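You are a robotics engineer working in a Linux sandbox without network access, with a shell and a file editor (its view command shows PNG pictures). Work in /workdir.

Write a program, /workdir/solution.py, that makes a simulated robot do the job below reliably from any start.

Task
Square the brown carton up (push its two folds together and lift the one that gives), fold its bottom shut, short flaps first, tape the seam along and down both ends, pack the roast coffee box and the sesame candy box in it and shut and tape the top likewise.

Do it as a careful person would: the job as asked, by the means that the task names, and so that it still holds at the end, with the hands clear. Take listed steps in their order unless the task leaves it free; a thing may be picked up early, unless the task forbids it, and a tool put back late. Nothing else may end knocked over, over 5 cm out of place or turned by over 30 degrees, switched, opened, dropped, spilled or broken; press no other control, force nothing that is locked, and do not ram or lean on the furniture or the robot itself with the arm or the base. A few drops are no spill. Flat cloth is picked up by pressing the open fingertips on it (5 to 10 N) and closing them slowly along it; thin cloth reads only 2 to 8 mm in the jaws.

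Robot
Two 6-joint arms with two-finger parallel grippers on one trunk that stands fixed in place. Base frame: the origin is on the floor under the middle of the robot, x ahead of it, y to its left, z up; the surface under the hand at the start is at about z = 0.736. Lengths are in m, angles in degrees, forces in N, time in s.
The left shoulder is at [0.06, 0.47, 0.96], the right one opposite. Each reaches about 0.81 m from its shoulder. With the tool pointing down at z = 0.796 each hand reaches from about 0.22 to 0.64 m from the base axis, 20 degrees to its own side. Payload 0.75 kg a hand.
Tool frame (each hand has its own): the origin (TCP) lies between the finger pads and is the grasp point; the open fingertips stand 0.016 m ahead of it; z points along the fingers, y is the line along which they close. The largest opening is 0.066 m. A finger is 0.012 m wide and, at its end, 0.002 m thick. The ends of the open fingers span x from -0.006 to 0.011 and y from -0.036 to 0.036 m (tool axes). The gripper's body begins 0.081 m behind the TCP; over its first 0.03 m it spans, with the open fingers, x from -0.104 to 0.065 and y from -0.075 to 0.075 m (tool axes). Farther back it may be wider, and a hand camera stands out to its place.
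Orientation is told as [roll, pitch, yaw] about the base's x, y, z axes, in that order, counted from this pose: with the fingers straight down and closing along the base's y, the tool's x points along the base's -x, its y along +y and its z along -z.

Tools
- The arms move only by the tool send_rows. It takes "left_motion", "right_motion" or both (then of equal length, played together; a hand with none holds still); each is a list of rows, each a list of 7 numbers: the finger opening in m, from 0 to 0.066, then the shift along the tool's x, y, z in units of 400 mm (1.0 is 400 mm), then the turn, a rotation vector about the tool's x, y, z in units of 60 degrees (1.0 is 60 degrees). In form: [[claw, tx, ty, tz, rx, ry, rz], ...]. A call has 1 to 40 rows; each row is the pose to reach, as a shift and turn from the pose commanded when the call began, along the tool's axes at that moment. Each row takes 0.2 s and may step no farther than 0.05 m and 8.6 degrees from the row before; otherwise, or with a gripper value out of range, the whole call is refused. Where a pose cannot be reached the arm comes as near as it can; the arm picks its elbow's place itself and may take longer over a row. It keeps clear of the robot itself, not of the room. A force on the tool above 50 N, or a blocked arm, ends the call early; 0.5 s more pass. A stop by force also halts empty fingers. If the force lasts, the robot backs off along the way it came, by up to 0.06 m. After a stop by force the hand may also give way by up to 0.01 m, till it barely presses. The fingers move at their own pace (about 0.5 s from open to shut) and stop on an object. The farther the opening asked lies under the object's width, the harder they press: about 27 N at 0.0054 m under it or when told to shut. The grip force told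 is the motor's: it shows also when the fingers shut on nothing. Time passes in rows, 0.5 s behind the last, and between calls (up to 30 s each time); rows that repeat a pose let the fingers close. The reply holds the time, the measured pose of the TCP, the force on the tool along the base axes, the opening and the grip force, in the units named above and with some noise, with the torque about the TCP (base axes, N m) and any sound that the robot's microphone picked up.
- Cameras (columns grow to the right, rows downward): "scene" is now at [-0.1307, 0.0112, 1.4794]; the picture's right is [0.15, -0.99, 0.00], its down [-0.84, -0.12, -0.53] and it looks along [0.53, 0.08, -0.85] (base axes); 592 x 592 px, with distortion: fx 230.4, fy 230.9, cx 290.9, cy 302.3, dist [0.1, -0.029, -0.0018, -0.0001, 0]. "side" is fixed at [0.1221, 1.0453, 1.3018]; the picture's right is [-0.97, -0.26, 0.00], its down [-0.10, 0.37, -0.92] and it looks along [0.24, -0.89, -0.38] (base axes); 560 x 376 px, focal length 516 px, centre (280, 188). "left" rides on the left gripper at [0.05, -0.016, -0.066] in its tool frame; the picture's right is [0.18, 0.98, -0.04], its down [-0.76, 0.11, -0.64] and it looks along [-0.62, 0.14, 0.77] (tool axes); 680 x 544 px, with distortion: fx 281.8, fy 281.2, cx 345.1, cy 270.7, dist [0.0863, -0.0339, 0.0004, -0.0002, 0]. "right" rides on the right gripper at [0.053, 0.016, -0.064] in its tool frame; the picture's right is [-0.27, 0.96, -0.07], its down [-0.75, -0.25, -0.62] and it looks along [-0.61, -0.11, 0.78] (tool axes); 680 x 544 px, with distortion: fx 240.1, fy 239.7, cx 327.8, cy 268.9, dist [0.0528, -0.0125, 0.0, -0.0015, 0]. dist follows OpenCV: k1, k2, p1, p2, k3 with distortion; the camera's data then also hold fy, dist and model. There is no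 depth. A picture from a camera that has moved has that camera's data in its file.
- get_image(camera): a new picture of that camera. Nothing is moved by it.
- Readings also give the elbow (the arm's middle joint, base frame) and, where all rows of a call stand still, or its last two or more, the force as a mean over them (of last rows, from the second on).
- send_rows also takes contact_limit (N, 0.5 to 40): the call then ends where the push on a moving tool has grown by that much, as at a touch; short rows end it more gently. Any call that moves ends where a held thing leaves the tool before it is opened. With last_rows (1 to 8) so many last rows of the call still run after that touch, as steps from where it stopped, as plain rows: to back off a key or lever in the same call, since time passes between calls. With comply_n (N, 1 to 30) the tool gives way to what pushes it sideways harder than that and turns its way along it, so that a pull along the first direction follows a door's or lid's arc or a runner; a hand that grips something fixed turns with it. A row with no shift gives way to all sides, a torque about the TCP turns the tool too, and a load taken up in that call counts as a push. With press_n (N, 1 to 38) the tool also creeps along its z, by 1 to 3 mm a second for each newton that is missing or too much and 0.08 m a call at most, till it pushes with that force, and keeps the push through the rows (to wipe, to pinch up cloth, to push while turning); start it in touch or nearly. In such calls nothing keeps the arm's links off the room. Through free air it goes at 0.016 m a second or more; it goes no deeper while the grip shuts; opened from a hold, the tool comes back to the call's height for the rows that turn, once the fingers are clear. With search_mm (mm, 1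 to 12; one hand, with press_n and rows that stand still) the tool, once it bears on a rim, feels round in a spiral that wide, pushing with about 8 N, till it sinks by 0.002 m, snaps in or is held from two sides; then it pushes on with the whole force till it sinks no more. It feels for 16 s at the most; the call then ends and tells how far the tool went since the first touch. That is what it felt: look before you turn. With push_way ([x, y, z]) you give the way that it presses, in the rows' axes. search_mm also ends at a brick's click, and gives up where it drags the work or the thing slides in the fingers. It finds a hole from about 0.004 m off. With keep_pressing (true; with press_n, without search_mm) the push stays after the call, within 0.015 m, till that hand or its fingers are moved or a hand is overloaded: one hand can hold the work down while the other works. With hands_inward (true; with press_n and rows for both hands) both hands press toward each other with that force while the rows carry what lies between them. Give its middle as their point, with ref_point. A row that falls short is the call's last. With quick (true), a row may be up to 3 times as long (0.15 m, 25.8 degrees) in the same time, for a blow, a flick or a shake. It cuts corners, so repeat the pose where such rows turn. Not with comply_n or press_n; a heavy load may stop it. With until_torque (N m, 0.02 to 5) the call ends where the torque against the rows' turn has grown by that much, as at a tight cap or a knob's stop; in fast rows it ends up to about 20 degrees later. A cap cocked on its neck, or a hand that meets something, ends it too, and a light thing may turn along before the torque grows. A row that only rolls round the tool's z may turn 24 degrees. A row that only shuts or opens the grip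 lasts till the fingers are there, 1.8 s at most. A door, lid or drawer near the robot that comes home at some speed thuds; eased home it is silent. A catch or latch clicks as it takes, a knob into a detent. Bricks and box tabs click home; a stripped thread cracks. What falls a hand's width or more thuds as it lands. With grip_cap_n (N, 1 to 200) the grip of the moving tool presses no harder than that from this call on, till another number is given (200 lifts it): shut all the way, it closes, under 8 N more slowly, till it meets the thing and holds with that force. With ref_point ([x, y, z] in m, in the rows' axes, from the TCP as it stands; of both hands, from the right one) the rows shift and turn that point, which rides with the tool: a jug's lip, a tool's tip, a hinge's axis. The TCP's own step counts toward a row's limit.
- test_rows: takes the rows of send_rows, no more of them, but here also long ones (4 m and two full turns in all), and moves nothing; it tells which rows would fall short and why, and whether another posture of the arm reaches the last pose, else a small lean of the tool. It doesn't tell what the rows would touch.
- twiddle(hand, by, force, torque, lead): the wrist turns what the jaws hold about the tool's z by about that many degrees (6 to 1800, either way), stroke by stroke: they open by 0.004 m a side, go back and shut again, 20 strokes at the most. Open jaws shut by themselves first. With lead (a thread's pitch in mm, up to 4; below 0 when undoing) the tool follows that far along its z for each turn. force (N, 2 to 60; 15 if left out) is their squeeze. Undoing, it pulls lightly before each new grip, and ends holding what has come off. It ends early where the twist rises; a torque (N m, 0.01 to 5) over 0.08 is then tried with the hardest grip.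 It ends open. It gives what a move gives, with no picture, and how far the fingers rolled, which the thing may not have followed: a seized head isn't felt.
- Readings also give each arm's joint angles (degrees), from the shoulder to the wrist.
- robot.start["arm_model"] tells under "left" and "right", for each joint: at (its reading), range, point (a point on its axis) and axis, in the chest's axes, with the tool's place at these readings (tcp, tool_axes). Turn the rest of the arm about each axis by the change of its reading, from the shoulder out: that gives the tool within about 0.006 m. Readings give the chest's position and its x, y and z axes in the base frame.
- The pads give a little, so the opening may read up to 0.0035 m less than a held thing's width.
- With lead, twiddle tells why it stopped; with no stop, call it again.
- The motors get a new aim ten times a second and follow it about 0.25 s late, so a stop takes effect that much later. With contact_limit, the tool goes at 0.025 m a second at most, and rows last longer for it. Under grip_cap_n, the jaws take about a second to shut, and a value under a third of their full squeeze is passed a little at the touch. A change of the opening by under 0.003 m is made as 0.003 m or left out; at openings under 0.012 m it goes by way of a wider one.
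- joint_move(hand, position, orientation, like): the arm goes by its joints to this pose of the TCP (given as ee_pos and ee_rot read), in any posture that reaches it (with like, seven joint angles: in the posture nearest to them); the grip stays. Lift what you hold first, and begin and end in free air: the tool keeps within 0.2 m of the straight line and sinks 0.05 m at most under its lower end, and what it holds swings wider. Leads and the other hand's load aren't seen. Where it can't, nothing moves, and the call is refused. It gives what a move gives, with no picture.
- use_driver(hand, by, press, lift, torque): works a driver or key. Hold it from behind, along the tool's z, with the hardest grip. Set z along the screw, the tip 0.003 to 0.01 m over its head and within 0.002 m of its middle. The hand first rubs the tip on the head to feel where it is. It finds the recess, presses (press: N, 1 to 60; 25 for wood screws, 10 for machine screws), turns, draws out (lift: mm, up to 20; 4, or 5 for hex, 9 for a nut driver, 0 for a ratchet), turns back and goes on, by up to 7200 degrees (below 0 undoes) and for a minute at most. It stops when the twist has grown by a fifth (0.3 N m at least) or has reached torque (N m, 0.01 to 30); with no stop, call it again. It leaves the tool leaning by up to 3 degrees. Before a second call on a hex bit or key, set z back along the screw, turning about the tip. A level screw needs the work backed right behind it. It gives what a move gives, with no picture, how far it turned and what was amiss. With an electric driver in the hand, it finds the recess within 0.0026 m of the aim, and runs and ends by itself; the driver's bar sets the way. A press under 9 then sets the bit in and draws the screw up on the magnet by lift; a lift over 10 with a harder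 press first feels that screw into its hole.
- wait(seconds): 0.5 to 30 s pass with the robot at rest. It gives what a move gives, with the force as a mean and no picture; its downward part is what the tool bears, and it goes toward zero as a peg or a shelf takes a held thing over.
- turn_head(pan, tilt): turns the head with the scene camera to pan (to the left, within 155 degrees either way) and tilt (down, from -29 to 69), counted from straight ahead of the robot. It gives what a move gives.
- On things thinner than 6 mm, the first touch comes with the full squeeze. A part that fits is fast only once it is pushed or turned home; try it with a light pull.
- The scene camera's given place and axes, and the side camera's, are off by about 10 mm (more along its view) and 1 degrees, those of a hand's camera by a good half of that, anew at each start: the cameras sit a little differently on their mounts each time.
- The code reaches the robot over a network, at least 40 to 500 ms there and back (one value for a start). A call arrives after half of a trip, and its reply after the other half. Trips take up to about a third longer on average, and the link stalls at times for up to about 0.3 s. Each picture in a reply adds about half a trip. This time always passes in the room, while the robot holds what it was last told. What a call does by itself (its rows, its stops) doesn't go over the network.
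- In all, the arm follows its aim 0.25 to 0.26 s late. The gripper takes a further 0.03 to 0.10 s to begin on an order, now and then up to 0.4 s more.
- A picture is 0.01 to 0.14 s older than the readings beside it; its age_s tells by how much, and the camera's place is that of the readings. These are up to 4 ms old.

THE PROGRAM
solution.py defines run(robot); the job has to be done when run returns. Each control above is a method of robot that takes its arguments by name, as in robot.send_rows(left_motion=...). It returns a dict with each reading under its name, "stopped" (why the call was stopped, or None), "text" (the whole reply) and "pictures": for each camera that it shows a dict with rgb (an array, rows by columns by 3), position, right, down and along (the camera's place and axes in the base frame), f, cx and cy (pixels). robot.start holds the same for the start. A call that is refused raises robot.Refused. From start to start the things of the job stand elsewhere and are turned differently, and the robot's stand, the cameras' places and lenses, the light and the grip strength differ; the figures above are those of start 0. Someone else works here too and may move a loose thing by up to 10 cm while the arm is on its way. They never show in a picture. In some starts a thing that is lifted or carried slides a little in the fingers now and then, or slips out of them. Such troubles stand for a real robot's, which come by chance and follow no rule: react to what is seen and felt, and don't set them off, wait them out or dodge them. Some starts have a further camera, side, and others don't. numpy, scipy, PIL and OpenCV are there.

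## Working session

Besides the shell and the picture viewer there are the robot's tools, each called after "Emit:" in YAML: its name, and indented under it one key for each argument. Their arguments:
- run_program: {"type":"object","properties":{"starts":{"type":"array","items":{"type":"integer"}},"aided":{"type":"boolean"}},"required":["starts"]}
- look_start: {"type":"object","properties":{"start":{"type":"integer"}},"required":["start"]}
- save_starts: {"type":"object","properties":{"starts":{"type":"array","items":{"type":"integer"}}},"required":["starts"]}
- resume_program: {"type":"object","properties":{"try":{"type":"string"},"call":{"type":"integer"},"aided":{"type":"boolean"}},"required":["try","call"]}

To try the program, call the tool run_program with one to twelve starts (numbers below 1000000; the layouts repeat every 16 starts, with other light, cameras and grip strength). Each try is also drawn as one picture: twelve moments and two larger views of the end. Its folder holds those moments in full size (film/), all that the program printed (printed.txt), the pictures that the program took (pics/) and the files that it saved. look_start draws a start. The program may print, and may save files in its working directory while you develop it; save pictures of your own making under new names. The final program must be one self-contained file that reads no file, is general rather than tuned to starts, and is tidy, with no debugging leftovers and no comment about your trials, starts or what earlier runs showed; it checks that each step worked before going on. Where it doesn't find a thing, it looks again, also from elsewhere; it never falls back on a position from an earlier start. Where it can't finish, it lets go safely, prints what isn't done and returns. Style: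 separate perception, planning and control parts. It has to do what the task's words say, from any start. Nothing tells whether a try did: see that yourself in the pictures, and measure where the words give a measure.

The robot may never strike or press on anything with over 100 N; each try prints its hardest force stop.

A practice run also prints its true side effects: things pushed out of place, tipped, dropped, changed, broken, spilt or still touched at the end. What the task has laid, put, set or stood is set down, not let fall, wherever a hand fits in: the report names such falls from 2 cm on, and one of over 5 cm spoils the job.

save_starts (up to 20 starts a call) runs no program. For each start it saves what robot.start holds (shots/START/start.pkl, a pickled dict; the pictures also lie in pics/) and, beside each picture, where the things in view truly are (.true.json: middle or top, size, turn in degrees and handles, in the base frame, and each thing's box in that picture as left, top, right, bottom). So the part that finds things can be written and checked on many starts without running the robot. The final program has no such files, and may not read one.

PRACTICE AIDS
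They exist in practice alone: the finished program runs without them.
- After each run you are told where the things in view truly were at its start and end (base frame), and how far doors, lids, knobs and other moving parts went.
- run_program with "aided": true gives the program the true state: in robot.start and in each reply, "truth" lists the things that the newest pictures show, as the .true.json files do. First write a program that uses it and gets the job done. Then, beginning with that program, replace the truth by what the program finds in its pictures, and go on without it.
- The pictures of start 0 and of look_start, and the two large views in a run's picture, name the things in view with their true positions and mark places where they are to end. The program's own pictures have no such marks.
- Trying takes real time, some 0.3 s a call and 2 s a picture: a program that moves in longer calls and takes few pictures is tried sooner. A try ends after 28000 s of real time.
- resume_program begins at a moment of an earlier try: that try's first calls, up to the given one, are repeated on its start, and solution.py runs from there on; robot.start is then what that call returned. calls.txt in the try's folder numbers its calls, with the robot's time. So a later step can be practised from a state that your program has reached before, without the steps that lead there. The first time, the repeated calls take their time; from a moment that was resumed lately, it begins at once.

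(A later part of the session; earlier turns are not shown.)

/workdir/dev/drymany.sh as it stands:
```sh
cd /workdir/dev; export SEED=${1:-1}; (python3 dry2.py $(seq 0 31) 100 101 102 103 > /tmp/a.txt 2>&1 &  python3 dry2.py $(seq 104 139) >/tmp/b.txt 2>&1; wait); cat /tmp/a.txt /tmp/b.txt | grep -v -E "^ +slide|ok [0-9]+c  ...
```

```bash
cd /workdir && cat dev/harness.py dev/steps.py; (bash dev/drymany.sh 1 > /tmp/dm.txt 2>&1 &) 
```

```text
"""dev harness: runs Job steps with logging, pickles state at step boundaries"""
from lib import *
import lib,os,re,traceback
K=int(re.search(r'start(\d+)',os.getcwd()).group(1)) if 'start' in os.getcwd() else 0
G=dict(n=0,A=None,truth={},t=0,seen=0,reply=None); LOG=None
def log(*a,show=False):
    s=' '.join(str(x) for x in a); LOG.write(s+'\n'); LOG.flush()
    if show: print(s)
def where():
    return '<'.join(f'{f.name}:{f.lineno}' for f in [f for f in traceback.extract_stack() if '_job' in f.filename and f.name not in('<lambda>','attempt')][::-1][:3])
class Proxy:
    def __init__(s,robot): s.r=robot; s.start=robot.start; s.Refused=robot.Refused
    def __getattr__(s,name):
        def f(**k):
            try: r=getattr(s.r,name)(**k)
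            except s.r.Refused as e: G['n']+=REFUSED_COUNTS; log('REFUSED',name,where(),e,show=True); raise
            G['n']+=1; G['t']=r.get('time_s',G['t'])
            if name=='get_image':
                if k['camera']=='scene': G['truth']={}
                G['truth'].update({t['name']:t for t in r.get('truth') or []})
            else: G['reply']=r
            if r.get('stopped') or 'out of reach' in r['text']: log('STOP',G['n'],where(),' '.join(l for l in r['text'].split('\n') if not re.match('time_s|chest|head|(left|right)_(ee|ft|gr|el|fi|jo)|.*joints allow|stops so far',l))[:200],show=True); log('   q',r.get('left_joint angles'),r.get('right_joint angles'))
            if r.get('heard'): log('  heard',G['n'],r['heard'])
            return r
        return f
REFUSED_COUNTS=0
def mine(p): return apply(G['A'],p) if G['A'] is not None else np.array(p)
def align(base):
    T=G['truth']; t=T.get('brown carton')
    if not t: return
    c=np.array(t['centre'])-0.002*Z; yaw=t['yaw']; w=T.get('brown carton back wall')
    if w: d=np.array(w['pivot'])-c; yaw=atan2(d[1],d[0])
    G['A']=base@inverse(placed((*c,yaw))); log('align',(base[:3,3]-c)*1e3,round(heading(G['A']),2))
def mm(v): return np.round(np.asarray(v)*1e3).astype(int)
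def angles(): return ' '.join(''.join(w[0] for w in n.split()[2:])+f"={t['now']:.0f}" for n,t in sorted(G['truth'].items()) if 'now' in t)
def true_roller():
    J=G['J']; t=G['truth'].get('red tape gun')
    if not t or J.gun_grip is None: return ''
    r=J.right.pose@inverse(J.gun_grip); a,b=apply(r,(0,0,.029)),apply(r,(-.094,-.017,.029)); A,B=mine(t['centre']),mine(t['handles'][0])
    R=Rotation.align_vectors([A-B],[a-b])[0].as_matrix()
    return 'true'+str(mm(apply(inverse(J.carton.rim),A+R@(apply(r,ROLLER)-a))))
def compare(J,kind,r,a):
    T=G['truth']; dy=heading(G['A']) if G['A'] is not None else 0
    if kind=='see_flat':
        t=T.get('brown carton'); return [flat_shape(r)],f'{r[:3,3]} {heading(r):.1f}'+(f" err {mm(r[:3,3]+.002*Z-mine(t['centre']))} {wrap(heading(r)-t['yaw']-dy):.1f}" if t else '')
    if kind=='see_box':
        t=T.get(r.name); return [r.shape()],f'{r.name[:6]} {r.base[:3,3]} {heading(r.base):.0f}'+(f" err {mm(r.base[:3,3]+r.size[2]/2*Z-mine(t['centre']))} {wrap(heading(r.base)-t['yaw']-dy,180):.1f} size {mm(r.size-t['size'])}" if t else '')
    if kind in('see_gun','see_held_gun'):
        if kind=='see_held_gun': r=J.right.pose@inverse(J.gun_grip)
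        t=T.get('red tape gun'); s=f'{r[:3,3]} {heading(r):.0f}' if kind=='see_gun' else f'in hand {mm((J.gun_grip-GUN_GRIP)[:3,3])} {rotation_between(GUN_GRIP,J.gun_grip).round(1)}'
        return [gun_shape(r)],s+(f" err {mm(apply(r,(0,0,.029))-mine(t['centre']))} handle {mm(apply(r,(-.094,-.017,.029))-mine(t['handles'][0]))}" if t else '')
    S=r.shape(); C=np.array([s.mean(0) for s in S]); E=[]
    for n,t in T.items():
        if n.startswith('brown') and 'centre' in t and (n.endswith('wall') or n=='brown carton'): d=C[::3]-mine(t['centre']); E.append(str(mm(d[norm(d).argmin()])))
    return [S],f'{r.middle[:3,3]} h{heading(r.middle):.1f} tilt{acos(abs(r.middle[2,2])):.0f} c{r.corner:.0f} {np.round(r.upper).astype(int)} err {"".join(E)} | {angles()}'
def hook():
    lib.print=lambda *a:log(G['n'],*[str(x)[:90] for x in a],show=True)
    look=Sight.look
    def look2(s,*a): G['views']=v=look(s,*a); return v
    Sight.look=look2
    def wrap_see(cls,kind):
        f=getattr(cls,kind)
        def g(J,*a,**k):
            LAST.clear(); t0=time.process_time(); r=None
            try: r=f(J,*a,**k); shapes,s=compare(J,kind,r,a); return r
            except Failure as e:
                shapes,s=compare(J,kind,a[0],a) if kind=='see_carton' else ([],''); s=f'FAILED ({e}) guess '+s; raise
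            finally:
                if 's' in locals():
                    log(f"{G['n']} {kind} [{where()}] {s} sup {[round(x.support,2) for x in LAST]} {time.process_time()-t0:.1f}s",show=SHOW)
                    sheet([draw(v,shapes,3 if i==0 else 1,60) for i,v in enumerate(G['views'])],len(G['views']),520,460,f"v{G['n']:03d}_{kind[4:]}.png")
                    pickle.dump(dict(views=[slim(v) for v in G['views']],things=J.things(dict(see_box=a and a[0],see_gun='tape gun',see_held_gun='tape gun').get(kind,'carton')),args=[x for x in a if not isinstance(x,Arm)],k=k,bench=J.room.bench,room=J.room,truth=G['truth'],A=G['A'],result=r,tools=[x.pose for x in J.rig.arms]),open(f"v{G['n']:03d}_{kind[4:]}.pkl",'wb'))
        setattr(cls,kind,g)
    for kind in('see_flat','see_carton','see_box','see_gun','see_held_gun'): wrap_see(Job if kind in Job.__dict__ else Workshop,kind)
    bs=lib.find_packed
    def bs2(v,c,n): pickle.dump((slim(v),c),open(f"in{G['n']}.pkl",'wb')); log('share',n,[bs(v,c,m) for m in BOX_SIZES]); return bs(v,c,n)
    lib.find_packed=bs2
    play=Rig.play
    def play2(R,tracks,**o):
        try: play(R,tracks,**o)
        finally:
            r=G['reply']
            with open('rec.pkl','ab') as fh:
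                for a in tracks: pickle.dump(dict(n=G['n'],where=where(),arm=a.name,aim=a.aim_q,order=a.order_q,q=a.q,way=a.way,push=a.push,bias=a.bias,w=a.cargo.weight,grav=a.told.weight_torques(a.q),J=a.told.jacobian(a.q),F=np.r_[r[a.name+'_ft_force'],r[a.name+'_ft_torque']],stop=r['stopped'],track=np.array([p[0] for p in tracks[a]]),R=a.told.tool(a.q)[:3,:3],mid=a.cargo.middle,nose=a.cargo.nose),fh)
            log(f"  {G['n']} {G['t']:.0f}s [{where()}]",' | '.join(f"{a.name[0]} {mm(a.pose[:3,3])} lag{mm(a.lag)} F{np.round(r[a.name+'_ft_force']).astype(int)} g{a.gap*1e3:.1f}"+(f" nose{mm(apply(inverse(G['J'].carton.rim)@a.pose,a.cargo.nose))}" if a.cargo.weight>3 else '') for a in tracks))
        if any(w in where() for w in WATCH): R.picture('scene'); t=G['truth'].get('brown carton'); log('     ',t and (mm(mine(t['centre'])),t['yaw'],t['tilt']),angles(),true_roller())
    Rig.play=play2
    init=View.__init__
    def init2(v,p,c,w=None): v.src=(p,w); init(v,p,c,w)
    View.__init__=init2
def slim(v): return (v.src,v.camera,np.packbits(v.hidden))
def fat(s):
    v=View(s[0][0],s[1],s[0][1]); v.hidden=np.unpackbits(s[2])[:v.hidden.size].reshape(v.hidden.shape); return v
def drop_at(fn,text,share,hand='left',skip=0):
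    """test of recoveries: opens the fingers part way through the move made on the source line holding text"""
    src=open('/workdir/src/h_job.py').read().split('\n'); perform=Rig.perform; left=[skip+1]
    def p2(R,orders,**o):
        hit=any(f.name==fn and text in src[f.lineno-1] for f in traceback.extract_stack() if '_job' in f.filename)
        left[0]-=hit
        if not hit or left[0]: return perform(R,orders,**o)
        left[0]=-1; a=getattr(R,hand); n=max(1,int(share*len(orders[a]))); perform(R,{x:r[:n] for x,r in orders.items()})
        perform(R,{a:[(a.sent,OPEN)]*8}); log('DROPPED',G['n'],show=True); a.stay(); raise Stopped('dropped for a test')
    Rig.perform=p2
SHOW=False; WATCH=[]
def go(robot,resume=None,last=None,watch=(),show=False,extra=None):
    global LOG,SHOW
    LOG=open('log.txt','w'); SHOW=show; WATCH[:]=watch; hook(); P=Proxy(robot); done=None
    if resume:
        J,g,done=pickle.load(open(f'/workdir/runs/{resume}.pkl','rb')); G.update(g); J.rig.robot=P; J.__dict__.setdefault('packed',{}); J.fold_heights=cycle((.002,.004,0,.003)); J.__dict__.setdefault('calibrated_at',np.eye(4))
        log('resumed dq',[np.abs(np.delete(robot.start[a.name+'_joint angles'],2)-a.q).max() for a in J.rig.arms] if 'left_ee_pos' in robot.start else '',show=True)
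    else:
        J=Job(P); G['truth']={t['name']:t for t in robot.start.get('truth') or []}
    G['J']=J; steps=dev_steps(J); names=[n for n,_ in steps]
    for n,f in steps[names.index(done)+1 if done else 0:] if last!=done or not done else []:
        log('==',n)
        try: f()
        except Exception as e:
            log('FAIL',n,repr(e),G['n'],traceback.format_exc() if not isinstance(e,Failure) else [f.lineno for f in traceback.extract_tb(e.__traceback__) if '_job' in f.filename],show=True); return
        if G['A'] is None or n=='recal': align(J.flat)
        J.rig.wait(0.5); J.rig.robot=None; fh=J.__dict__.pop('fold_heights'); pickle.dump((J,{k:G[k] for k in('n','A','t')},n),open(f'{n}.pkl','wb')); J.rig.robot=P; J.fold_heights=fh
        log(f"done {n}: call {G['n']} t={G['t']:.0f}"); pass
        if n==last: break
    print('reached',n if 'n' in locals() else '',G['n'],G['t'])
    if extra: extra(J)
from ctl import *
zt=0.7427
def st(g,tag): scene(g,tag); print(tag,g.n,g.angles(),brief(g.thing('brown carton')),g.L.force.round().astype(int),g.R.force.round().astype(int),g.err())
def lean(S,p,a,b,x): return S@tip(p,(-np.tan(np.radians(a)),-np.tan(np.radians(b)),-1),x=x)@shift(-0.0025)
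def pinch(S,th,s,p,y=0.01): return S@shift(s*0.11)@turn_z(th-90)@frame((s*0.002,y,0.087),(0,-sin(p),-cos(p)),x=-Y)
def lying(C,th): return C@shift(0.075*cos(th),0,0.004+0.075*sin(th))@turn_x(90)
def open_up(g,C):
    u=C[:3,0]
    def K(s,x,z,t): return C@tip((x,0,z),(-s*sin(t),0,-cos(t)),x=-Y)@shift(-0.0025)
    def A(th,d=0,t=38): return K(1,0.11+0.15*cos(th)+0.0016+d,0.004+0.15*sin(th)-0.0012+0.0025*sin(th),t)
    g.jump('left',K(-1,-0.13,0.06,38)); g.jump('right',K(1,0.28,0.06,38))
    g.go(K(-1,-0.125,0.003,38),A(2,0.012),speed=0.06,lg=0,rg=0)
    g.go(K(-1,-0.1116,0.003,38),A(2),speed=0.03)
    g.go(lf=5*u,rf=-5*u); g.go(right=shift(0,0,0.02)@A(2),speed=0.03)
    for F in(11,14,17,20,24):
        g.go(lf=F*u,rf=-F*u)
        if g.thing('brown carton back wall')['now']<176: break
    g.go(K(-1,-0.1116,0.004,44),[A(t) for t in(20,30,40)],speed=0.04,lf=6*u,rf=-6*u)
    g.go(right=[A(th,0,45) for th in(50,60,70,80,88)],speed=0.06,lf=1*u,rf=-1*u); g.go(rf=-6*Z)
    g.go([K(-1,-0.14,0.01,44),K(-1,-0.2,0.15,60)],speed=0.12,lf=0*u,lg=0.045); st(g,'pressed')
    T=pinch(lying(C,88),88,-1,28)
    g.jump('left',shift(0,0.1,0.03)@T@shift(0,0,-0.08)); g.go([T@shift(0,0,-0.08),T],speed=0.1); g.go(lg=0,hold=2)
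    g.go([pinch(lying(C,t),t,-1,28) for t in(80,72)],[A(t,0,45) for t in(80,72)],rf=0*Z,speed=0.05)
    g.go(right=shift(0,-0.08,0.04)@g.R.aim); st(g,'roff'); T=pinch(lying(C,72),72,1,38)
    g.jump('right',shift(0,-0.1,0.03)@T@shift(0,0,-0.08)); g.go(right=[T@shift(0,0,-0.08),T],speed=0.1,rg=0.045); g.go(rg=0,hold=2); st(g,'pinched')
def stand_up(g,C,x=0.37,yaw=-25):
    def both(W,p=(28,38),**k): g.go([pinch(S,th,-1,p[0]) for S,th in W],[pinch(S,th,1,p[1]) for S,th in W],**k)
    A=lying(C,72); B=shift(0.355,0,zt+0.127)@turn_z(-80)
    both([(shift(0,0,z)@blend(A,B,f),72) for f,z in((0.05,0.03),(0.3,0.055),(0.6,0.05),(0.85,0.035),(1,0.015))],speed=0.1); both([(B,72)],speed=0.04); st(g,'down')
    g.go(rg=0.014,hold=2); both([(B,72)],(28,-25)); g.go(rg=0,hold=2); p=(28,-25); up=shift(0,0,0.006)
    E=shift(x,0,zt+0.127); st(g,'pivot')
    both([(up@B,72),(up@E@turn_z(-75),100),(up@E@turn_z(-72),126)],p); g.wait(15); st(g,'over')
    both([(up@E@turn_z(-50),105),(up@E@turn_z(yaw),90),(E@turn_z(yaw),90)],p,speed=0.08); st(g,'yawed'); g.save('yawed')
    g.go(lg=0.04,rg=0.04,hold=3); st(g,'free')
    return E@turn_z(yaw)
def fold(g,S):
    """S at long hinge height; both short flaps pinched"""
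    def Ls(a,r,v=0.0): return lean(S,(-0.112+0.034+r*sin(a)-0.003*cos(a),v,-0.004+r*cos(a)+0.003*sin(a)),0,12,-Y)
    def Rs(a,r,v=-0.01): return lean(S,(0.112-r*sin(a)+0.004*cos(a),v,-0.004+r*cos(a)+0.004*sin(a)),20+a/20,-45+a/4,-Y)
    g.go(rg=0.03,hold=1); g.go(right=shift(0,0,0.06)@g.R.aim); g.go(right=shift(0,0,0.05)@Rs(-15,0.05),rg=0)
    g.firm(right=[Rs(a,0.05-a/7500) for a in(-15,10,30,50,70,90,105,112)],speed=0.05); st(g,'far')
    g.go(lg=0.02,hold=1); g.go(Ls(-10,0.045),lg=0.066,speed=0.05)
    g.firm([Ls(a,0.045) for a in(10,30,50,70,90,100)],speed=0.05); st(g,'shorts'); g.save('shorts',S=S)
def fold2(g,S):
    def Rs(a,r,v=-0.01): return lean(S,(0.112-r*sin(a)+0.004*cos(a),v,-0.004+r*cos(a)+0.004*sin(a)),20+a/20,-45+a/4,-Y)
    g.firm(lean(S,(0,0.015,-0.011),0,16,-Y),speed=0.03,again=1); st(g,'centred'); g.ease('right')
    g.go(right=[Rs(95,0.035),shift(0,0,0.03)@Rs(85,0.02),lean(S,(0.14,-0.04,0.09),15,-45,-Y),lean(S,(0.1,-0.16,0.09),10,-55,-Y)],speed=0.08); st(g,'taken')
    def Rl(b,r=0.058): return lean(S,(0.015,-0.077+r*sin(b)-0.005*cos(b),r*cos(b)+0.007*sin(b)),0,-55,-Y)
    g.go(right=[Rl(-65,0.08),Rl(-45),Rl(-25)],speed=0.06); g.firm(g.L.aim,[Rl(-12),Rl(-2)],speed=0.04,most=6); g.save('wedged',S=S)
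def fold3(g,S):
    def Rl(b,r=0.058): return lean(S,(0.03,-0.077+0.005+r*sin(b)-0.005*cos(b),r*cos(b)+0.007*sin(b)),0,-55+b/9,-Y)
    W=g.L.aim; v=S[:3,1]
    g.go(W,Rl(6),lf=-2*v,rf=2*v-2*Z)
    g.firm(W,[Rl(b) for b in(12,20,30,45,60)],speed=0.04,most=6); st(g,'long60')
    g.firm(W,[Rl(75,0.055),Rl(90,0.052)],speed=0.04,most=6,lf=0*Z,rf=-4*Z); st(g,'long90')
    g.ease(keep=1); g.go(lf=0*Z,rf=-14*Z); st(g,'eased')
    g.go([lean(S,(0,0.02,0.04),0,16,-Y),lean(S,(-0.04,0.04,0.1),-10,22,-Y)],lg=0.04,speed=0.08); st(g,'leftout'); g.save('one',S=S)
    def Ll(b,r): return lean(S,(-0.05,0.077+0.004-r*sin(b)+0.002*cos(b)-0.033,r*cos(b)+0.005*sin(b)),-35,0,-X)
    g.go(shift(0,0,0.05)@Ll(-20,0.055),lg=0.066,turn=35); g.go(Ll(-20,0.055))
    g.firm([Ll(b,0.055) for b in(-2,8,18,30,45)],speed=0.05,most=7); st(g,'second45')
    g.firm([Ll(60,0.052),Ll(75,0.048),Ll(90,0.044)],speed=0.05,most=9); st(g,'second90'); g.ease(keep=1); g.go(lf=-22*Z); st(g,'both')
    g.go(right=shift(0,-0.1,0.05)@g.R.aim,rf=0*Z); st(g,'held')
ROLLER=np.array([0.1405,-0.051,0.029]); RR=0.0122
def gun(p,d,phi):
    d=unit(d); return frame(p,np.cross(Z,d),x=-(cos(phi)*Z+sin(phi)*d))@shift(*-ROLLER)
def turn_over(g,C,F=10):
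    """C: frame on the table under the centre"""
    v=C[:3,1]
    def J(s,a,z=0.09,out=0):
        if s<0: return C@frame((0,-0.079-out,z-0.003),Y,x=-Z)@turn_y(28)@shift(0.003,0,-0.016)
        return C@shift(0,0,z)@turn_y(a)@frame((0,s*(0.079+out),0),-s*Y,x=-s*X)@shift(-0.001,0,-0.016)
    for h,s in(('left',1),('right',-1)):
        T=J(s,0,0.17,0.05); g.jump(h,T,g.branch(h,[T,J(s,0),J(s,45,.162),J(s,90,.155),J(s,135,.162),J(s,180)]))
    def both(W,**k): g.go([J(1,*w) for w in W],[J(-1,*w) for w in W],**k)
    both([(0,0.092,0.03),(0,0.092)],lg=0.05,rg=0,speed=0.07); st(g,'touch')
    g.go(lf=-F*v,rf=F*v); st(g,'clamp'); g.save('clamp',C=C)
    both([(0,0.115),(20,0.15),(45,0.162),(90,0.155)],speed=0.08); st(g,'a90')
    both([(135,0.162),(160,0.15),(180,0.11)],speed=0.08); st(g,'a180')
    both([(180,0.086)],speed=0.03); st(g,'set'); g.go(lf=0*v,rf=0*v); both([(180,0.09,0.03),(180,0.15,0.05)],speed=0.05); st(g,'turned'); g.save('turned',C=C)
def splay(g,C):
    def P(s,a,up=0): return C@shift(-s*0.04,s*0.077,0.1025+up)@turn_x(-s*a)@frame((0,0,0.06),(s*sin(16),0,-cos(16)),x=-X)
    g.go(shift(0,0,0.1)@g.L.aim,shift(0,0,0.1)@g.R.aim,lg=0.04,rg=0.04)
    g.jump('left',shift(0,0.06,0)@P(1,0,0.07)); g.jump('right',shift(0,-0.06,0)@P(-1,0,0.07))
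    g.go([P(1,0,0.05),P(1,0)],[P(-1,0,0.05),P(-1,0)],speed=0.08); g.go(lg=0,rg=0,hold=2); st(g,'pinched')
    g.go([P(1,a/3) for a in(25,50,78)],[P(-1,a) for a in(25,50,78)],speed=0.08); st(g,'bent'); g.wait(8); st(g,'waited')
    g.go([P(1,a/3) for a in(60,42)],[P(-1,a) for a in(60,42)],speed=0.08); g.go(lg=0.03,rg=0.03,hold=2)
    g.go(g.L.aim@shift(0,0,-0.07),g.R.aim@shift(0,0,-0.1)); st(g,'splayed')
def pack(g,C,name,u,B):
    t=truth(1)[name]; h=t['size'][2]; w=t['size'][1]; print(t['size'])
    H=frame((-0.022,0,h-0.006),(-sin(15),0,-cos(15)),x=X); up=lambda z:shift(0,0,z)
    g.go(lg=0.066); g.jump('left',up(0.12)@B@H); g.go(B@H,speed=0.1); g.go(lg=0,hold=5,grip_cap_n=10); print(g.L.gap); g.go(up(0.2)@B@H)
    def D(u,z,v=0): return C@shift(u,v,0.008+z)@turn_z(90)@H
    g.jump('left',D(0,0.2,0.08)); g.go(D(0,0.19)); st(g,'above'); shot(g,'left','above'+name[0]); g.go([D(0,0.06),D(u,0.05),D(u,0)],speed=0.06); st(g,'in'+name[0]); print(g.thing(name))
    g.go(lg=min(0.066,w+0.012),hold=2); g.go(lg=g.L.grip,grip_cap_n=200); g.go([D(u,0.035),D(0,0.05),D(0,0.19)],speed=0.08); shot(g,'left','out'+name[0]); g.go(D(0,0.2,0.08))
def take_gun(g,N):
    R=g.R; t=42; H=frame((-0.044,-0.0175,0.022),(sin(t),0,-cos(t)),x=X); T=N@H
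    g.go(rg=0.05); g.jump('right',shift(0,0,0.05)@T@shift(0,0,-0.1),near=np.array([0,20,130,160,28,7.]))
    g.go(right=[T@shift(0,0,-0.06),T],speed=0.07); g.go(rg=0,hold=4)
    R.weight=4.1; R.com=apply(inverse(H),(0.005,0,0.027)); R.point=apply(inverse(H),ROLLER)
    g.go(right=shift(0,0,0.03)@T,speed=0.04)
    q0=R.qa.copy(); g.sweep('right',[np.r_[q0[0],-10,130,q0[3:]],np.r_[q0[0],-20,100,34,59,-49]]); gunrel(g,H,'qm')
    H=inverse(shift(.002-.035,-.001,.029)@turn_y(7.3)@shift(.035,0,-.029))@H; R.point=apply(inverse(H),ROLLER); return H
def tape(g,S,H,end=58,down=0.046):
    u=S[:3,0]; R=g.R; P=lambda x,z,phi:S@gun((x,0.003,z),-X,phi)@H
    def at(): return apply(inverse(S)@R.pose,R.point)
    e=0.114+RR
    g.go(right=[shift(-0.03,-0.1,0)@P(0.145,-0.02,0),P(0.145,-down,0)],speed=0.1); g.go(right=P(e,-down,0),speed=0.04); g.go(rf=-6*u)
    for z in(-0.035,-0.02,0): g.go(right=P(e,z,0),speed=0.03)
    for a in(25,50,75):
        g.go(right=P(0.114+RR*cos(a),0.002+RR*sin(a),0),rf=-6*(cos(a)*u+sin(a)*Z),speed=0.03)
    g.go(right=P(0.105,RR,0),rf=-8*Z); st(g,'edge')
    g.go(right=P(0.06,RR,0),speed=0.03); g.go(right=P(0.02,RR,5),speed=0.03,rf=-12*Z)
    g.go(lf=0*Z); g.go(shift(0,0,0.03)@g.L.aim); st(g,'lifted')
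    A=lambda z:lean(S,(-0.02,0.06,z),0,42,Y)
    g.go(S@shift(0,0.13,0.02)@inverse(S)@g.L.aim,lg=0); g.jump('left',A(0.05)@shift(0,0,-0.03)); g.go([A(0.02),A(0.003)],speed=0.06); g.go(lf=-25*Z)
    for x,phi in((-0.03,25),(-0.08,45),(-0.11,end)): g.go(right=P(x,RR,phi),speed=0.04,rf=-6*Z)
    g.go(right=P(-e,0.004,end),rf=-2*Z,speed=0.03); g.go(right=P(-e,-0.004,end),rf=4*u,speed=0.03)
    for z in(-0.02,-0.035,-down): g.go(right=P(-e,z,end),rf=6*u,speed=0.03)
    st(g,'down')
    for phi in(45,40,35,30):
        r=g.go(right=P(-e,-down,phi),rf=4*u,speed=0.03)
        if 'snap' in (r.get('heard') or ''): break
    g.go(right=[P(-0.15,-down+0.01,phi),P(-0.16,0.04,phi)],rf=0*u,speed=0.05); g.go(right=shift(0,-0.25,0.05)@R.aim); st(g,'away')
def side(S,b,s,L,u=0.06,head=12):
    """right finger's lower side on the right long flap's edge, s from the tip"""
    E=(u,-0.077+0.0765*sin(b)-0.002*cos(b),0.0765*cos(b)+0.002*sin(b))
    return S@shift(*E)@turn_z(head)@frame((0,0,0),(0,sin(L),-cos(L)),y=-X)@shift(-0.008-0.3125*max(s,0),0,s-0.016)
def face(S,b,r,L,u=0.06,head=12):
    E=(u,-0.077+r*sin(b)-0.002*cos(b),r*cos(b)+0.002*sin(b))
    return S@shift(*E)@turn_z(head)@frame((0,0,0),(0,sin(L),-cos(L)),y=-X)@shift(-0.008 if L+b>90 else 0.003,0,-0.016)
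def shut(g,S,splayed=False):
    u,v=S[:3,0],S[:3,1]
    def Ls(a,r,v=0.008): return lean(S,(-0.112+r*sin(a)-0.003*cos(a),v,-0.004+r*cos(a)+0.003*sin(a)),-min(26,a/2+5),10,-Y)@shift(0,-0.033)
    def Rs(a,r,v=-0.015): return lean(S,(0.112-r*sin(a)+0.003*cos(a),v,-0.004+r*cos(a)+0.003*sin(a)),24,-45+a/4,-Y)@shift(0,-0.026)
    g.go(lf=-10*Z)
    if splayed:
        g.go(rg=0); g.jump('right',shift(0,0,0.06)@face(S,-50,0.14,75)); g.go(right=[face(S,-70,0.1,75),face(S,-55,0.066,75),face(S,-35,0.064,75)],speed=0.08)
        g.firm(g.L.aim,[face(S,b,0.064,75) for b in(-20,-5,8)],speed=0.05,most=5); g.ease(); g.go(right=[face(S,-25,0.07,75),face(S,-20,0.12,65)]); st(g,'unsplayed')
    g.go(right=shift(0,0,0.06)@Rs(-15,0.055),rg=0.05); g.go(right=Rs(-12,0.055))
    g.firm(right=[Rs(a,0.055-a/9000) for a in(10,30,50,70,86,99)],speed=0.05,again=1); st(g,'far'); g.ease('right',keep=1)
    g.go(lf=0*Z); g.go(lg=0.02,hold=1); g.go(Ls(-10,0.055),lg=0.066,speed=0.05)
    g.firm([Ls(a,0.055-a/12000) for a in(10,30,50,70,90,100)],g.R.aim,speed=0.05); st(g,'shorts')
    W=lean(S,(0.048,0.017,-0.008),-24,10,-Y)@shift(0,0.033); g.firm([Ls(98,0.075),W],g.R.aim,speed=0.04,again=1); st(g,'centred'); g.ease('right'); g.save('centred',S=S)
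    shut2(g,S)
def cage(S,b,r,d,u=0.015,head=9):
    E=(u,-0.077+r*sin(b)-0.002*cos(b),r*cos(b)+0.002*sin(b))
    return S@shift(*E)@frame((0,0,0),(0,cos(d),-sin(d)),x=-X)@turn_y(head)@shift(-0.001,-0.034,-0.016)
def shut2(g,S):
    u,v=S[:3,0],S[:3,1]; W=lean(S,(0.048,0.017,-0.008),-24,16,-Y)@shift(0,0.033)
    g.go(right=[shift(0,0,0.05)@g.R.aim,lean(S,(0.14,-0.04,0.11),15,-45,-Y)],rf=0*Z,speed=0.08); g.go(W,[shift(0,0,0.08)@cage(S,-50,0.1,35,u=0.08),cage(S,-40,0.085,12)],rg=0.066,turn=35); st(g,'taken')
    g.firm(W,[cage(S,*w) for w in((-15,.068,6),(0,.067,8),(12,.065,19),(25,.063,32))],speed=0.05,most=7); st(g,'long25')
    g.firm(W,[cage(S,*w) for w in((38,.061,42),(50,.058,48))],speed=0.05,most=7); st(g,'long50')
    g.firm(W,[cage(S,*w) for w in((63,.052,48),(76,.046,46),(90,.043,44))],speed=0.05,most=7,rf=-5*Z); st(g,'long90')
    g.ease(); g.go(rf=-26*Z); g.go(right=[cage(S,90,0.033,33),cage(S,90,0.024,24)],speed=0.04); st(g,'eased')
    g.go([lean(S,(0,0.02,0.04),0,16,-Y),lean(S,(-0.02,0.04,0.11),-10,22,-Y)],lg=0.04,speed=0.08); g.save('one',S=S)
    def Ll(b,r,u=0): return lean(S,(u,0.077+0.004-r*sin(b)+0.002*cos(b)-0.033,r*cos(b)+0.005*sin(b)),-35,0,-X)
    g.go(shift(0,0,0.05)@Ll(-25,0.06),lg=0.066,turn=35); g.go(Ll(-25,0.064))
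    g.firm([Ll(b,0.064) for b in(-2,8,18,30,45)],speed=0.05,most=7); st(g,'second45')
    g.firm([Ll(60,0.058),Ll(75,0.05),Ll(90,0.046)],speed=0.05,most=9); st(g,'second90'); g.ease(); g.go(lf=-14*Z); g.go(Ll(90,0.046,-0.06),speed=0.04); g.go(lf=-28*Z); st(g,'both')
    g.go(rf=0*Z); g.go(right=shift(0,-0.1,0.05)@g.R.aim); st(g,'held')

def pinch2(S,th,s,p,y=0.0,z=0.107): return S@shift(s*0.11)@turn_z(th-90)@frame((s*0.002,y,z),(0,-sin(p),-cos(p)),x=-Y)
def open2(g,C):
    u=C[:3,0]
    def K(s,x,z,t): return C@tip((x,0,z),(-s*sin(t),0,-cos(t)),x=-Y)@shift(-0.0025)
    def A(th,d=0,t=38): return K(1,0.11+0.15*cos(th)+0.0016+d,0.004+0.15*sin(th)-0.0012+0.0025*sin(th),t)
    g.jump('left',K(-1,-0.13,0.06,38)); g.jump('right',K(1,0.28,0.06,38))
    g.go(K(-1,-0.125,0.003,38),A(2,0.012),speed=0.06,lg=0,rg=0)
    g.go(K(-1,-0.1116,0.003,38),A(2),speed=0.03)
    g.go(lf=5*u,rf=-5*u); g.go(right=shift(0,0,0.02)@A(2),speed=0.03)
    for F in(11,14,17,20,24):
        g.go(lf=F*u,rf=-F*u); print(F,g.err(),g.angles())
        if g.thing('brown carton back wall')['now']<176: break
    g.go(K(-1,-0.1116,0.004,44),[A(t) for t in(20,30,40)],speed=0.04,lf=6*u,rf=-6*u); st(g,'th40')
    g.go(right=[A(th,0,45) for th in(50,60,70,80,88)],speed=0.06,lf=1*u,rf=-1*u); st(g,'th88'); g.go(rf=-6*Z)
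    g.go([K(-1,-0.14,0.01,44),K(-1,-0.2,0.15,60)],speed=0.12,lf=0*u,lg=0.05); st(g,'pressed')
def stand2(g):
    t=g.thing('brown carton'); C=shift(*t['centre'][:2],zt)@turn_z(t['yaw']); th=g.thing('brown carton left wall')['now']
    if th<10: C,th=shift(.4,.04,zt)@turn_z(-100),90
    H=lambda S,th:pinch2(S,th,-1,38,0.018); T=H(lying(C,th),th)
    g.jump('left',shift(0,0.08,0.03)@T@shift(0,0,-0.06)); g.go([T@shift(0,0,-0.06),T],speed=0.08); g.go(lg=0,hold=2); st(g,'lpinch')
    g.go(rf=0*Z); g.go(right=[shift(*C[:3,0]*0.04)@shift(0,0,0.01)@g.R.aim,shift(*C[:3,0]*0.13)@shift(0,0,0.1)@g.R.aim],speed=0.06); st(g,'roff')
    E=shift(0.37,0,zt+0.127); B=H(E@turn_z(-35),55)
    for f,z in((0.1,0.02),(0.3,0.04),(0.5,0.045),(0.7,0.04),(0.9,0.025),(1,0.012)): g.go(shift(0,0,z)@blend(T,B,f),speed=0.08); st(g,f'up{int(f*10)}')
    g.go(B,speed=0.04); st(g,'stood'); g.save('stood')
    S,th,P=standing(g); S=S@shift(0,0,0.127)
    if th<10: S,th=E@turn_z(-35),55
    G=lambda S,th:pinch2(S,th,1,-25,0.01,0.103); T=G(S,th)
    g.go(rg=0.05); g.jump('right',shift(0,-0.06,0)@T@shift(0,0,-0.06)); g.go(right=[T@shift(0,0,-0.06),T]); g.go(rg=0,hold=2); st(g,'pinched')
    def both(W,**k): g.go([H(*w) for w in W],[G(*w) for w in W],**k)
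    U=shift(0,0,0.004)@E
    both([(U@turn_z(-60),100),(U@turn_z(-85),125),(U@turn_z(-95),148)],speed=0.08); st(g,'over'); g.wait(15)
    both([(U@turn_z(-85),125),(U@turn_z(-60),100),(U@turn_z(-25),90),(E@turn_z(-25),90)],speed=0.08); st(g,'yawed')
    g.go(lg=0.02,hold=1); g.go(pinch(E@turn_z(-25),90,-1,12)); g.go(lg=0,rg=0.04,hold=2); g.go(right=shift(0,0,0.06)@g.R.aim); st(g,'square'); g.save('square')
```

```bash
cd /workdir && sed -n 330,660p src/h_job.py
```

```text
        for offset in (0, 0, -0.001, 0, 0.001, -0.002, 0):
            if close_to(flat_middle(self.see_flat()), flat_middle(goal), 0.016, 5):
                return
            self.slide_flat(goal, offset)
        raise Failure("the flat carton does not follow the fingers")

    def squeeze_folds(self, offset):
        """Pushes the folds together and lifts the right one, which gives if the fingertip is level with its hinge."""
        rig, left, right, base = self.rig, self.left, self.right, self.flat
        self.travel(left, at_left_fold(base, 0.02, 0.06), at_left_fold(base), grip=OPEN)
        self.travel(right, raised(at_right_fold(base, 2, 0.02), 0.055), at_right_fold(base, 2),
                    at_right_fold(base, 95, lean=45), grip=OPEN)
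        if not close_to(self.see_flat(left, right), base, 0.015, 4):
            return False
        base, along = self.flat, self.flat[:3, 0]

        def at(out, height, force=0, corner=2):
            return (left.to(raised(at_left_fold(base, out), height), push=force * along),
                    right.to(raised(at_right_fold(base, corner, out), height + offset), push=-force * along))

        rig.move(left.to(grip=0), right.to(grip=0))
        for out, height in ((0.014, 0.02), (0.009, 0.006), (0.005, 0)):
            rig.steer(*at(out, height), most=1.5)
        rig.move(*at(-0.002, 0), speed=0.02)
        rig.move(*at(0, 0, 7))
        rig.move(at(0, 0.015, 7)[1], speed=0.03)
        flat_span = self.span()
        for force in range(7, 20, 3):
            rig.move(*at(0, 0, force, 24), speed=0.04)
            require(self.span() > flat_span - 0.035, "the fingers slipped off a fold")
            if self.span() < flat_span - 0.006:
                return True
        rig.move(*at(0, 0.003, 7), speed=0.04)
        rig.move(*at(0.015, 0.003), speed=0.04)
        rig.move(*at(0.02, 0.05))
        return False

    def lift_fold(self, base, corner):
        """Takes the right fold on from a corner's angle until the carton lies square; the right hand stays on it."""
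        rig, left, right, along = self.rig, self.left, self.right, base[:3, 0]
        upward = [round_right_fold(base, angle, right.grip) for angle in (50, 60, 70, 80, 88, 95) if angle > corner]
        rig.move(left.to(push=along), right.to(*upward, push=-along), speed=0.06)
        rig.move(right.to(push=-10 * Z - 2 * along))
        rig.move(left.to(at_left_fold(base, 0.04, 0.006), at_left_fold(base, 0.08, 0.1, 55), push=0))
        carton = self.see_carton(Carton.lying(base, 93), LYING_SPREAD, or_else=[Carton.lying(base @ shift(-0.1), 45)])
        require(carton.corner > 75, "the carton sank back")

    def open_up(self):
        """Opens the carton until it lies square on a long wall."""
        if self.carton:
            return self.open_again()
        for _ in range(3):
            self.lay_out()
            if self.squeeze_folds(next(self.fold_heights)):
                break
        else:
            raise Failure("the carton did not give")
        base, along = self.flat, self.flat[:3, 0]
        self.rig.move(self.left.to(at_left_fold(base, 0, 0.004), push=6 * along),
                      self.right.to(at_right_fold(base, 40), push=-6 * along), speed=0.04)
        self.carton = Carton.lying(base, 40)
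        self.lift_fold(base, 40)

    def open_again(self):
        """Takes up the folds of a carton that was open and has sunk back part way."""
        rig, left, right, gap = self.rig, self.left, self.right, 0.022
        corner = self.see_carton(self.carton, SUNKEN_SPREAD).corner
        base = self.carton.middle @ inverse(Carton.lying(np.eye(4), corner).middle)
        along, hold = base[:3, 0], round_right_fold(base, max(corner, 6), gap)
        to_left = [at_left_fold(base, out, up) for out, up in ((0.02, 0.02), (0.012, 0.007), (0.002, 0.005))]
        to_right = [shift(*out * along + up * Z) @ hold for out, up in ((0.04, 0.03), (0.03, 0.002), (0, 0))]
        self.travel(left, at_left_fold(base, 0.02, 0.06), at_left_fold(base), grip=0)
        self.travel(right, *to_right, round_right_fold(base, 95, gap), grip=gap)
        rig.steer(left.to(*to_left), right.to(*to_right), most=2)
        for angle in np.arange(corner + 10, 50, 10):
            rig.move(left.to(push=5 * along), right.to(round_right_fold(base, angle, gap), push=-5 * along), speed=0.04)
        self.lift_fold(base, corner)

    def stand_up(self):
        """Takes the lying carton by a short bottom flap and stands it on its top flaps."""
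        rig, left, right = self.rig, self.left, self.right
        goal = Carton(raised(self.places.squaring, HALF_TUBE) @ turn_z(-10), 55)
        if not right.push.any():
            self.see_carton(goal, STANDING_SPREAD, or_else=[Carton.lying(self.places.opening, 45)])
            if self.carton.upright:
                return
            self.open_again()
        carton = self.carton
        hold = pinching(carton, -1, 38, 0.018, 0.107)
        first, last = carton.end_wall(-1), goal.end_wall(-1)

        def tool(share, lift):
            middle = first[:3, 3] + share * (last - first)[:3, 3]
            middle[2] = self.room.bench + lift + SIDE * cos(90 * share) + HALF_TUBE * sin(90 * share)
            turn = heading(first) + share * wrap(heading(last) - heading(first))
            return shift(*middle) @ turn_z(turn) @ turn_x(90 - 90 * share) @ inverse(first) @ hold

        way = [tool(share, 0.03) for share in (0.05, 0.25, 0.5, 0.75, 1)]
        self.travel(left, backed(hold, 0.055), hold, *way, grip=0.045)
        rig.steer(left.to(backed(hold, 0.04), hold), most=2, speed=0.08)
        self.pinch(left)
        rig.move(right.to(push=0))
        outward = carton.middle[:3, 0]
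        away = [shift(*out * outward + up * Z) @ right.aim for out, up in ((0.04, 0.01), (0.13, 0.1))]
        rig.move(right.to(*away), speed=0.08)
        self.park(right)
        rig.move(left.to(*way), speed=0.08)
        guess = Carton(raised(last, 0.03) @ inverse(Carton(np.eye(4), 66).end_wall(-1)), 66)
        hanging = self.see_carton(guess, HANGING_SPREAD, resting=False)
        goal = replace(goal, corner=hanging.corner)
        down = goal.middle @ inverse(hanging.middle) @ left.pose
        rig.move(left.to(raised(down, 0.02)), speed=0.06)
        rig.move(left.to(down), speed=0.03)
        rig.move(left.to(grip=0.035), hold=2)
        rig.move(left.to(raised(down, 0.06)))
        self.see_carton(goal, STANDING_SPREAD)

    def pinch(self, *arms):
        for arm in arms:
            arm.ease()
        self.rig.move(*(arm.to(grip=0) for arm in arms), hold=2)
        require(all(arm.holds and arm.gap < 2 * CARD for arm in arms), "the fingers missed a flap")

    def take_flaps(self, spread, ways):
        """Pinches flaps; ways gives, for each arm, the hold and the poses after it as a function of the carton."""
        for _ in range(3):
            expected = self.carton
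            for arm, way in ways.items():
                self.travel(arm, backed(way(expected)[0], 0.065), *way(expected), grip=0.045)
            carton = self.see_carton(expected, spread, *ways)
            holds = {arm: way(carton)[0] for arm, way in ways.items()}
            if all(close_to(hold, ways[arm](expected)[0], 0.025, 15) for arm, hold in holds.items()):
                self.rig.steer(*(arm.to(backed(hold, 0.045), hold) for arm, hold in holds.items()), most=2, speed=0.08)
                return self.pinch(*ways)
        raise Failure("the carton does not stay in its place")

    def square_up(self):
        """Bends the corners past square until they no longer spring back; the left hand keeps its hold."""
        rig, left, right = self.rig, self.left, self.right
        holds = {left: lambda carton: pinching(carton, -1, 6), right: lambda carton: pinching(carton, 1, -25)}

        def carry(*stages):
            cartons = [Carton(raised(self.places.squaring, HALF_TUBE + lift) @ turn_z(turn), corner)
                       for turn, corner, lift in stages]
            rig.move(*(arm.to(*map(hold, cartons)) for arm, hold in holds.items()), speed=0.08)
            return cartons[-1]

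        for corner in (148, 160, 168):
            self.take_flaps(STANDING_SPREAD, {left: lambda carton: [holds[left](carton)],
                                              right: lambda carton: [holds[right](carton)]})
            carry((-35, 100, 0.004), (-60, 125, 0.004), (-70, corner, 0.004))
            rig.wait(15)
            goal = carry((-60, 125, 0.004), (-35, 100, 0.004), (0, 90, 0.004), (0, 90, 0))
            rig.move(left.to(grip=0.04), right.to(grip=0.04), hold=2)
            rig.move(left.to(backed(left.aim, 0.07)), right.to(backed(right.aim, 0.075)))
            if abs(self.see_carton(goal, STANDING_SPREAD).corner - 90) < 5:
                return
        raise Failure("the carton does not stay square")

    # Folding

    def splay(self, place):
        """Brings the carton to a place by its long flaps, and bends them outward so that a hand gets in."""
        rig, left, right = self.rig, self.left, self.right
        goal = Carton(place, upper=(*self.carton.upper[:2], -47, -12), lower=self.carton.lower).resting(self.room.bench)

        def way(side, angle):
            return lambda carton: [by_edge(carton.rim, side, carton.upper[2 + (side > 0)]),
                                   by_edge(goal.rim, side, angle)]

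        def bend(*angles):
            rig.move(left.to(*(by_edge(goal.rim, 1, angle / 3) for angle in angles)),
                     right.to(*(by_edge(goal.rim, -1, angle) for angle in angles)), speed=0.08)

        self.take_flaps(OPEN_SPREAD, {left: way(1, -15), right: way(-1, -47)})
        if self.carton.upper[2] > -42:
            bend(-45, -65, -84)
            rig.wait(10)
            bend(-65)
        bend(-47)
        rig.move(left.to(grip=0.03), right.to(grip=0.03), hold=2)
        rig.move(left.to(backed(left.aim, 0.07)), right.to(backed(right.aim, 0.08)))
        require(self.see_carton(goal, OPEN_SPREAD).upper[2] < -33, "the long flap does not stay aside")

    def fold_short_flaps(self):
        """Ends with the open right hand holding both of them down."""
        rig, left, right = self.rig, self.left, self.right
        self.take_flaps(OPEN_SPREAD, {right: lambda carton: [pinching(carton, 1, -25, 0)]})
        rig.move(right.to(push=-10 * Z))
        rim = self.carton.rim
        self.travel(left, raised(on_near_flap(rim, -25, 0.06), 0.05), on_near_flap(rim, 99, 0.044), grip=0.064)
        rig.move(left.to(on_near_flap(rim, -12, 0.055)))
        sweep = [on_near_flap(rim, angle, 0.055 - angle / 9000) for angle in (10, 30, 50, 70, 86, 99)]
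        rig.steer(left.to(*sweep), again=1)
        rig.move(left.to(on_near_flap(rim, 99, 0.044, 0.052), grip=0.052))
        left.ease(keep_force=True)
        rig.move(right.to(push=0))
        rig.move(right.to(grip=0.02), hold=1)
        rig.move(right.to(on_far_flap(rim, -10, 0.055), grip=OPEN), speed=0.05)
        sweep = [on_far_flap(rim, angle, 0.055 - angle / 12000) for angle in (10, 30, 50, 70, 90, 100)]
        rig.steer(right.to(*sweep), left.to())
        rig.steer(right.to(on_far_flap(rim, 98, 0.075), on_short_flaps(rim)), left.to(), speed=0.04, again=1)
        left.ease()
        rig.move(left.to(grip=0.06))
        rig.move(left.to(raised(left.aim, 0.05), leaning(rim, (-0.13, 0.05, 0.13), -26, 10), push=0), speed=0.08)
        rig.steer(right.to(), most=16, again=2)
        self.carton = replace(self.carton, upper=(96, 96, *self.carton.upper[2:]))

    def fold_long_flaps(self):
        """Ends with the open left hand astride the seam, holding both of them down."""
        rig, left, right = self.rig, self.left, self.right

        def way(carton):
            return [by_corner(carton.rim, angle) for angle in np.linspace(carton.upper[3], 58, 6)]

        self.take_flaps(OPEN_SPREAD, {left: way})
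        rim = self.carton.rim
        rig.move(left.to(*way(self.carton)))
        for angle, lag, gap in ((63, 15, 0.014), (70, 38, 0.024), (80, 65, 0.03), (90, 102, 0.03), (91, 114, 0.03)):
            rig.steer(left.to(by_corner(rim, angle, lag, gap), grip=gap), most=6)
        left.ease()
        rig.move(left.to(push=-8 * Z))
        right.ease()
        above = raised(right.aim, 0.04)
        rig.move(right.to(above, shift(*-0.04 * rim[:3, 1]) @ backed(above, 0.08), grip=0.04), speed=0.08)
        rig.move(left.to(on_left_flap(rim, 0), grip=0), speed=0.04)
        rig.move(left.to(push=-28 * Z))
        self.carton = replace(self.carton, upper=(90, 90, self.carton.upper[2], 90))
        rim = self.see_carton(self.carton, OPEN_SPREAD).rim
        require(apply(inverse(rim) @ left.pose, TIP * Z)[1] > 0.008, "the left hand slid off its flap")
        sweep = [on_right_flap(rim, angle) for angle in (-45, -15, 5, 25, 45, 62, 78)] + [on_right_flap(rim, 90, 0.05)]
        self.travel(right, on_right_flap(rim, -65, 0.095), *sweep, grip=0)
        rig.steer(right.to(*sweep), most=7)
        right.ease()
        rig.move(right.to(push=-15 * Z))
        rig.move(left.to(push=-3 * Z))
        for share in np.linspace(0, 1, 5):
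            tool = blend(on_left_flap(rim, 0.012), astride_seam(rim, 0.012), share)
            rig.move(left.to(tool, grip=share * OPEN), speed=0.05)
        rig.steer(left.to(astride_seam(rim, 0), push=-8 * Z), most=3)
        rig.move(left.to(push=-28 * Z), right.to(push=0))
        rig.move(right.to(backed(right.aim, 0.12)))
        self.park(right)
        self.see_carton(replace(self.carton, upper=SHUT), SHUT_SPREAD)

    def fold(self):
        self.splay(self.places.sealing)
        self.fold_short_flaps()
        self.fold_long_flaps()

    # Taping

    def grip_gun(self, grip):
        """Shuts the right hand on the handle of the lying gun, unless that turns out to have been moved."""
        rig, right, expected = self.rig, self.right, self.gun
        self.travel(right, raised(expected @ grip, 0.1), expected @ grip, grip=OPEN)
        if not close_to(self.see_gun(right), expected, 0.015, 8):
            return False
        tool = self.gun @ grip
        rig.steer(right.to(raised(tool, 0.055), grip=0.05), most=2, speed=0.08)
        rig.reach_down(right, tool)
        rig.move(right.to(grip=0), hold=4)
        require(0.016 < right.gap < 0.028, "the fingers missed the tape gun")
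        return True

    def release_gun(self, base):
        rig, right = self.rig, self.right
        self.gun, self.gun_grip, right.cargo = base, None, right.NOTHING
        right.ease()
        rig.move(right.to(), hold=1)
        rig.move(right.to(grip=0.05), hold=2)
        rig.move(right.to(raised(right.aim, 0.08)))

    def drag_gun(self, goal):
        """Draws a gun whose handle is out of reach toward a goal, with the fingertips pressed on its hub."""
        rig, right, way = self.rig, self.right, (goal - self.gun)[:3, 3]
        above, down = (on_gun(right.model, self.gun, height) for height in (0.04, 0))
        stroke = shift(*way * min(1, 0.1 / (norm(way) + 1e-9)))
        self.travel(right, above, down, stroke @ down, grip=0)
        rig.steer(right.to(above, down), most=2)
        rig.move(right.to(push=-14 * Z))
        rig.steer(right.to(stroke @ down), speed=0.04, again=1)
        right.ease()
        rig.move(right.to(right.pose, push=0))
        rig.move(right.to(raised(right.aim, 0.08)))
        self.gun = stroke @ self.gun

    def slide_gun(self, goal):
        """Slides the lying gun toward a goal, and tells by what change of its pose that would be undone."""
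        right, start, others = self.right, self.gun, self.things("tape gun")
        stroke = gun_stroke(right.model, lambda spheres: self.room.clearances(spheres, others), start, goal)
        if stroke is None:
            self.drag_gun(goal)
            return inverse(self.gun) @ start
        grip, end = stroke
        if not self.grip_gun(grip):
            return np.eye(4)
        self.rig.steer(right.to(raised(end, 0.001) @ grip), most=4, again=1)
        self.release_gun(end)
        return inverse(end) @ start

    def lift_gun(self):
        """Picks the gun up; where it lies awkwardly for the grip that it is worked with, it is slid a little first."""
        self.see_gun()
        for _ in range(5):
            place = next(gun_places(self.right.model, self.gun, GUN_GRIP, 7), None)
            require(place is not None, "the tape gun is out of reach")
            if not close_to(place, self.gun, 0.001, 1):
                place = next(gun_places(self.right.model, self.gun, GUN_GRIP, 15), place)
                self.gun_way_back = self.slide_gun(place) @ self.gun_way_back
            elif self.grip_gun(GUN_GRIP):
                self.gun_home, self.gun = self.gun, None
                self.hold_gun(GUN_GRIP)
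                self.rig.move(self.right.to(raised(self.right.aim, 0.06)), speed=0.04)
                return self.hold_gun(about_hold(turn_y(-4)) @ GUN_GRIP)
        raise Failure("the tape gun does not stay in its place")

    def bring_gun(self):
        """Brings the gun upright to the carton's far end."""
        rim = self.see_carton(self.carton, SHUT_SPREAD).rim
        way = (rolling(rim @ shift(y=-0.13), 0.14, 0.02, 0), rolling(rim, 0.14, -TAIL, 0),
               rolling(rim, 0, 0, 0), rolling(rim, -0.126, -TAIL, 58))
        self.travel(self.right, *(gun @ self.gun_grip for gun in way))
        self.see_held_gun()

    def hold_gun(self, grip):
        self.gun_grip = grip
        self.right.cargo = Cargo(filling_spheres(gun_bulk(np.eye(4)), grip), grip[2, :3], GUN_WEIGHT,
                                 apply(inverse(grip), GUN_MIDDLE), apply(inverse(grip), ROLLER))

    def see_held_gun(self):
```

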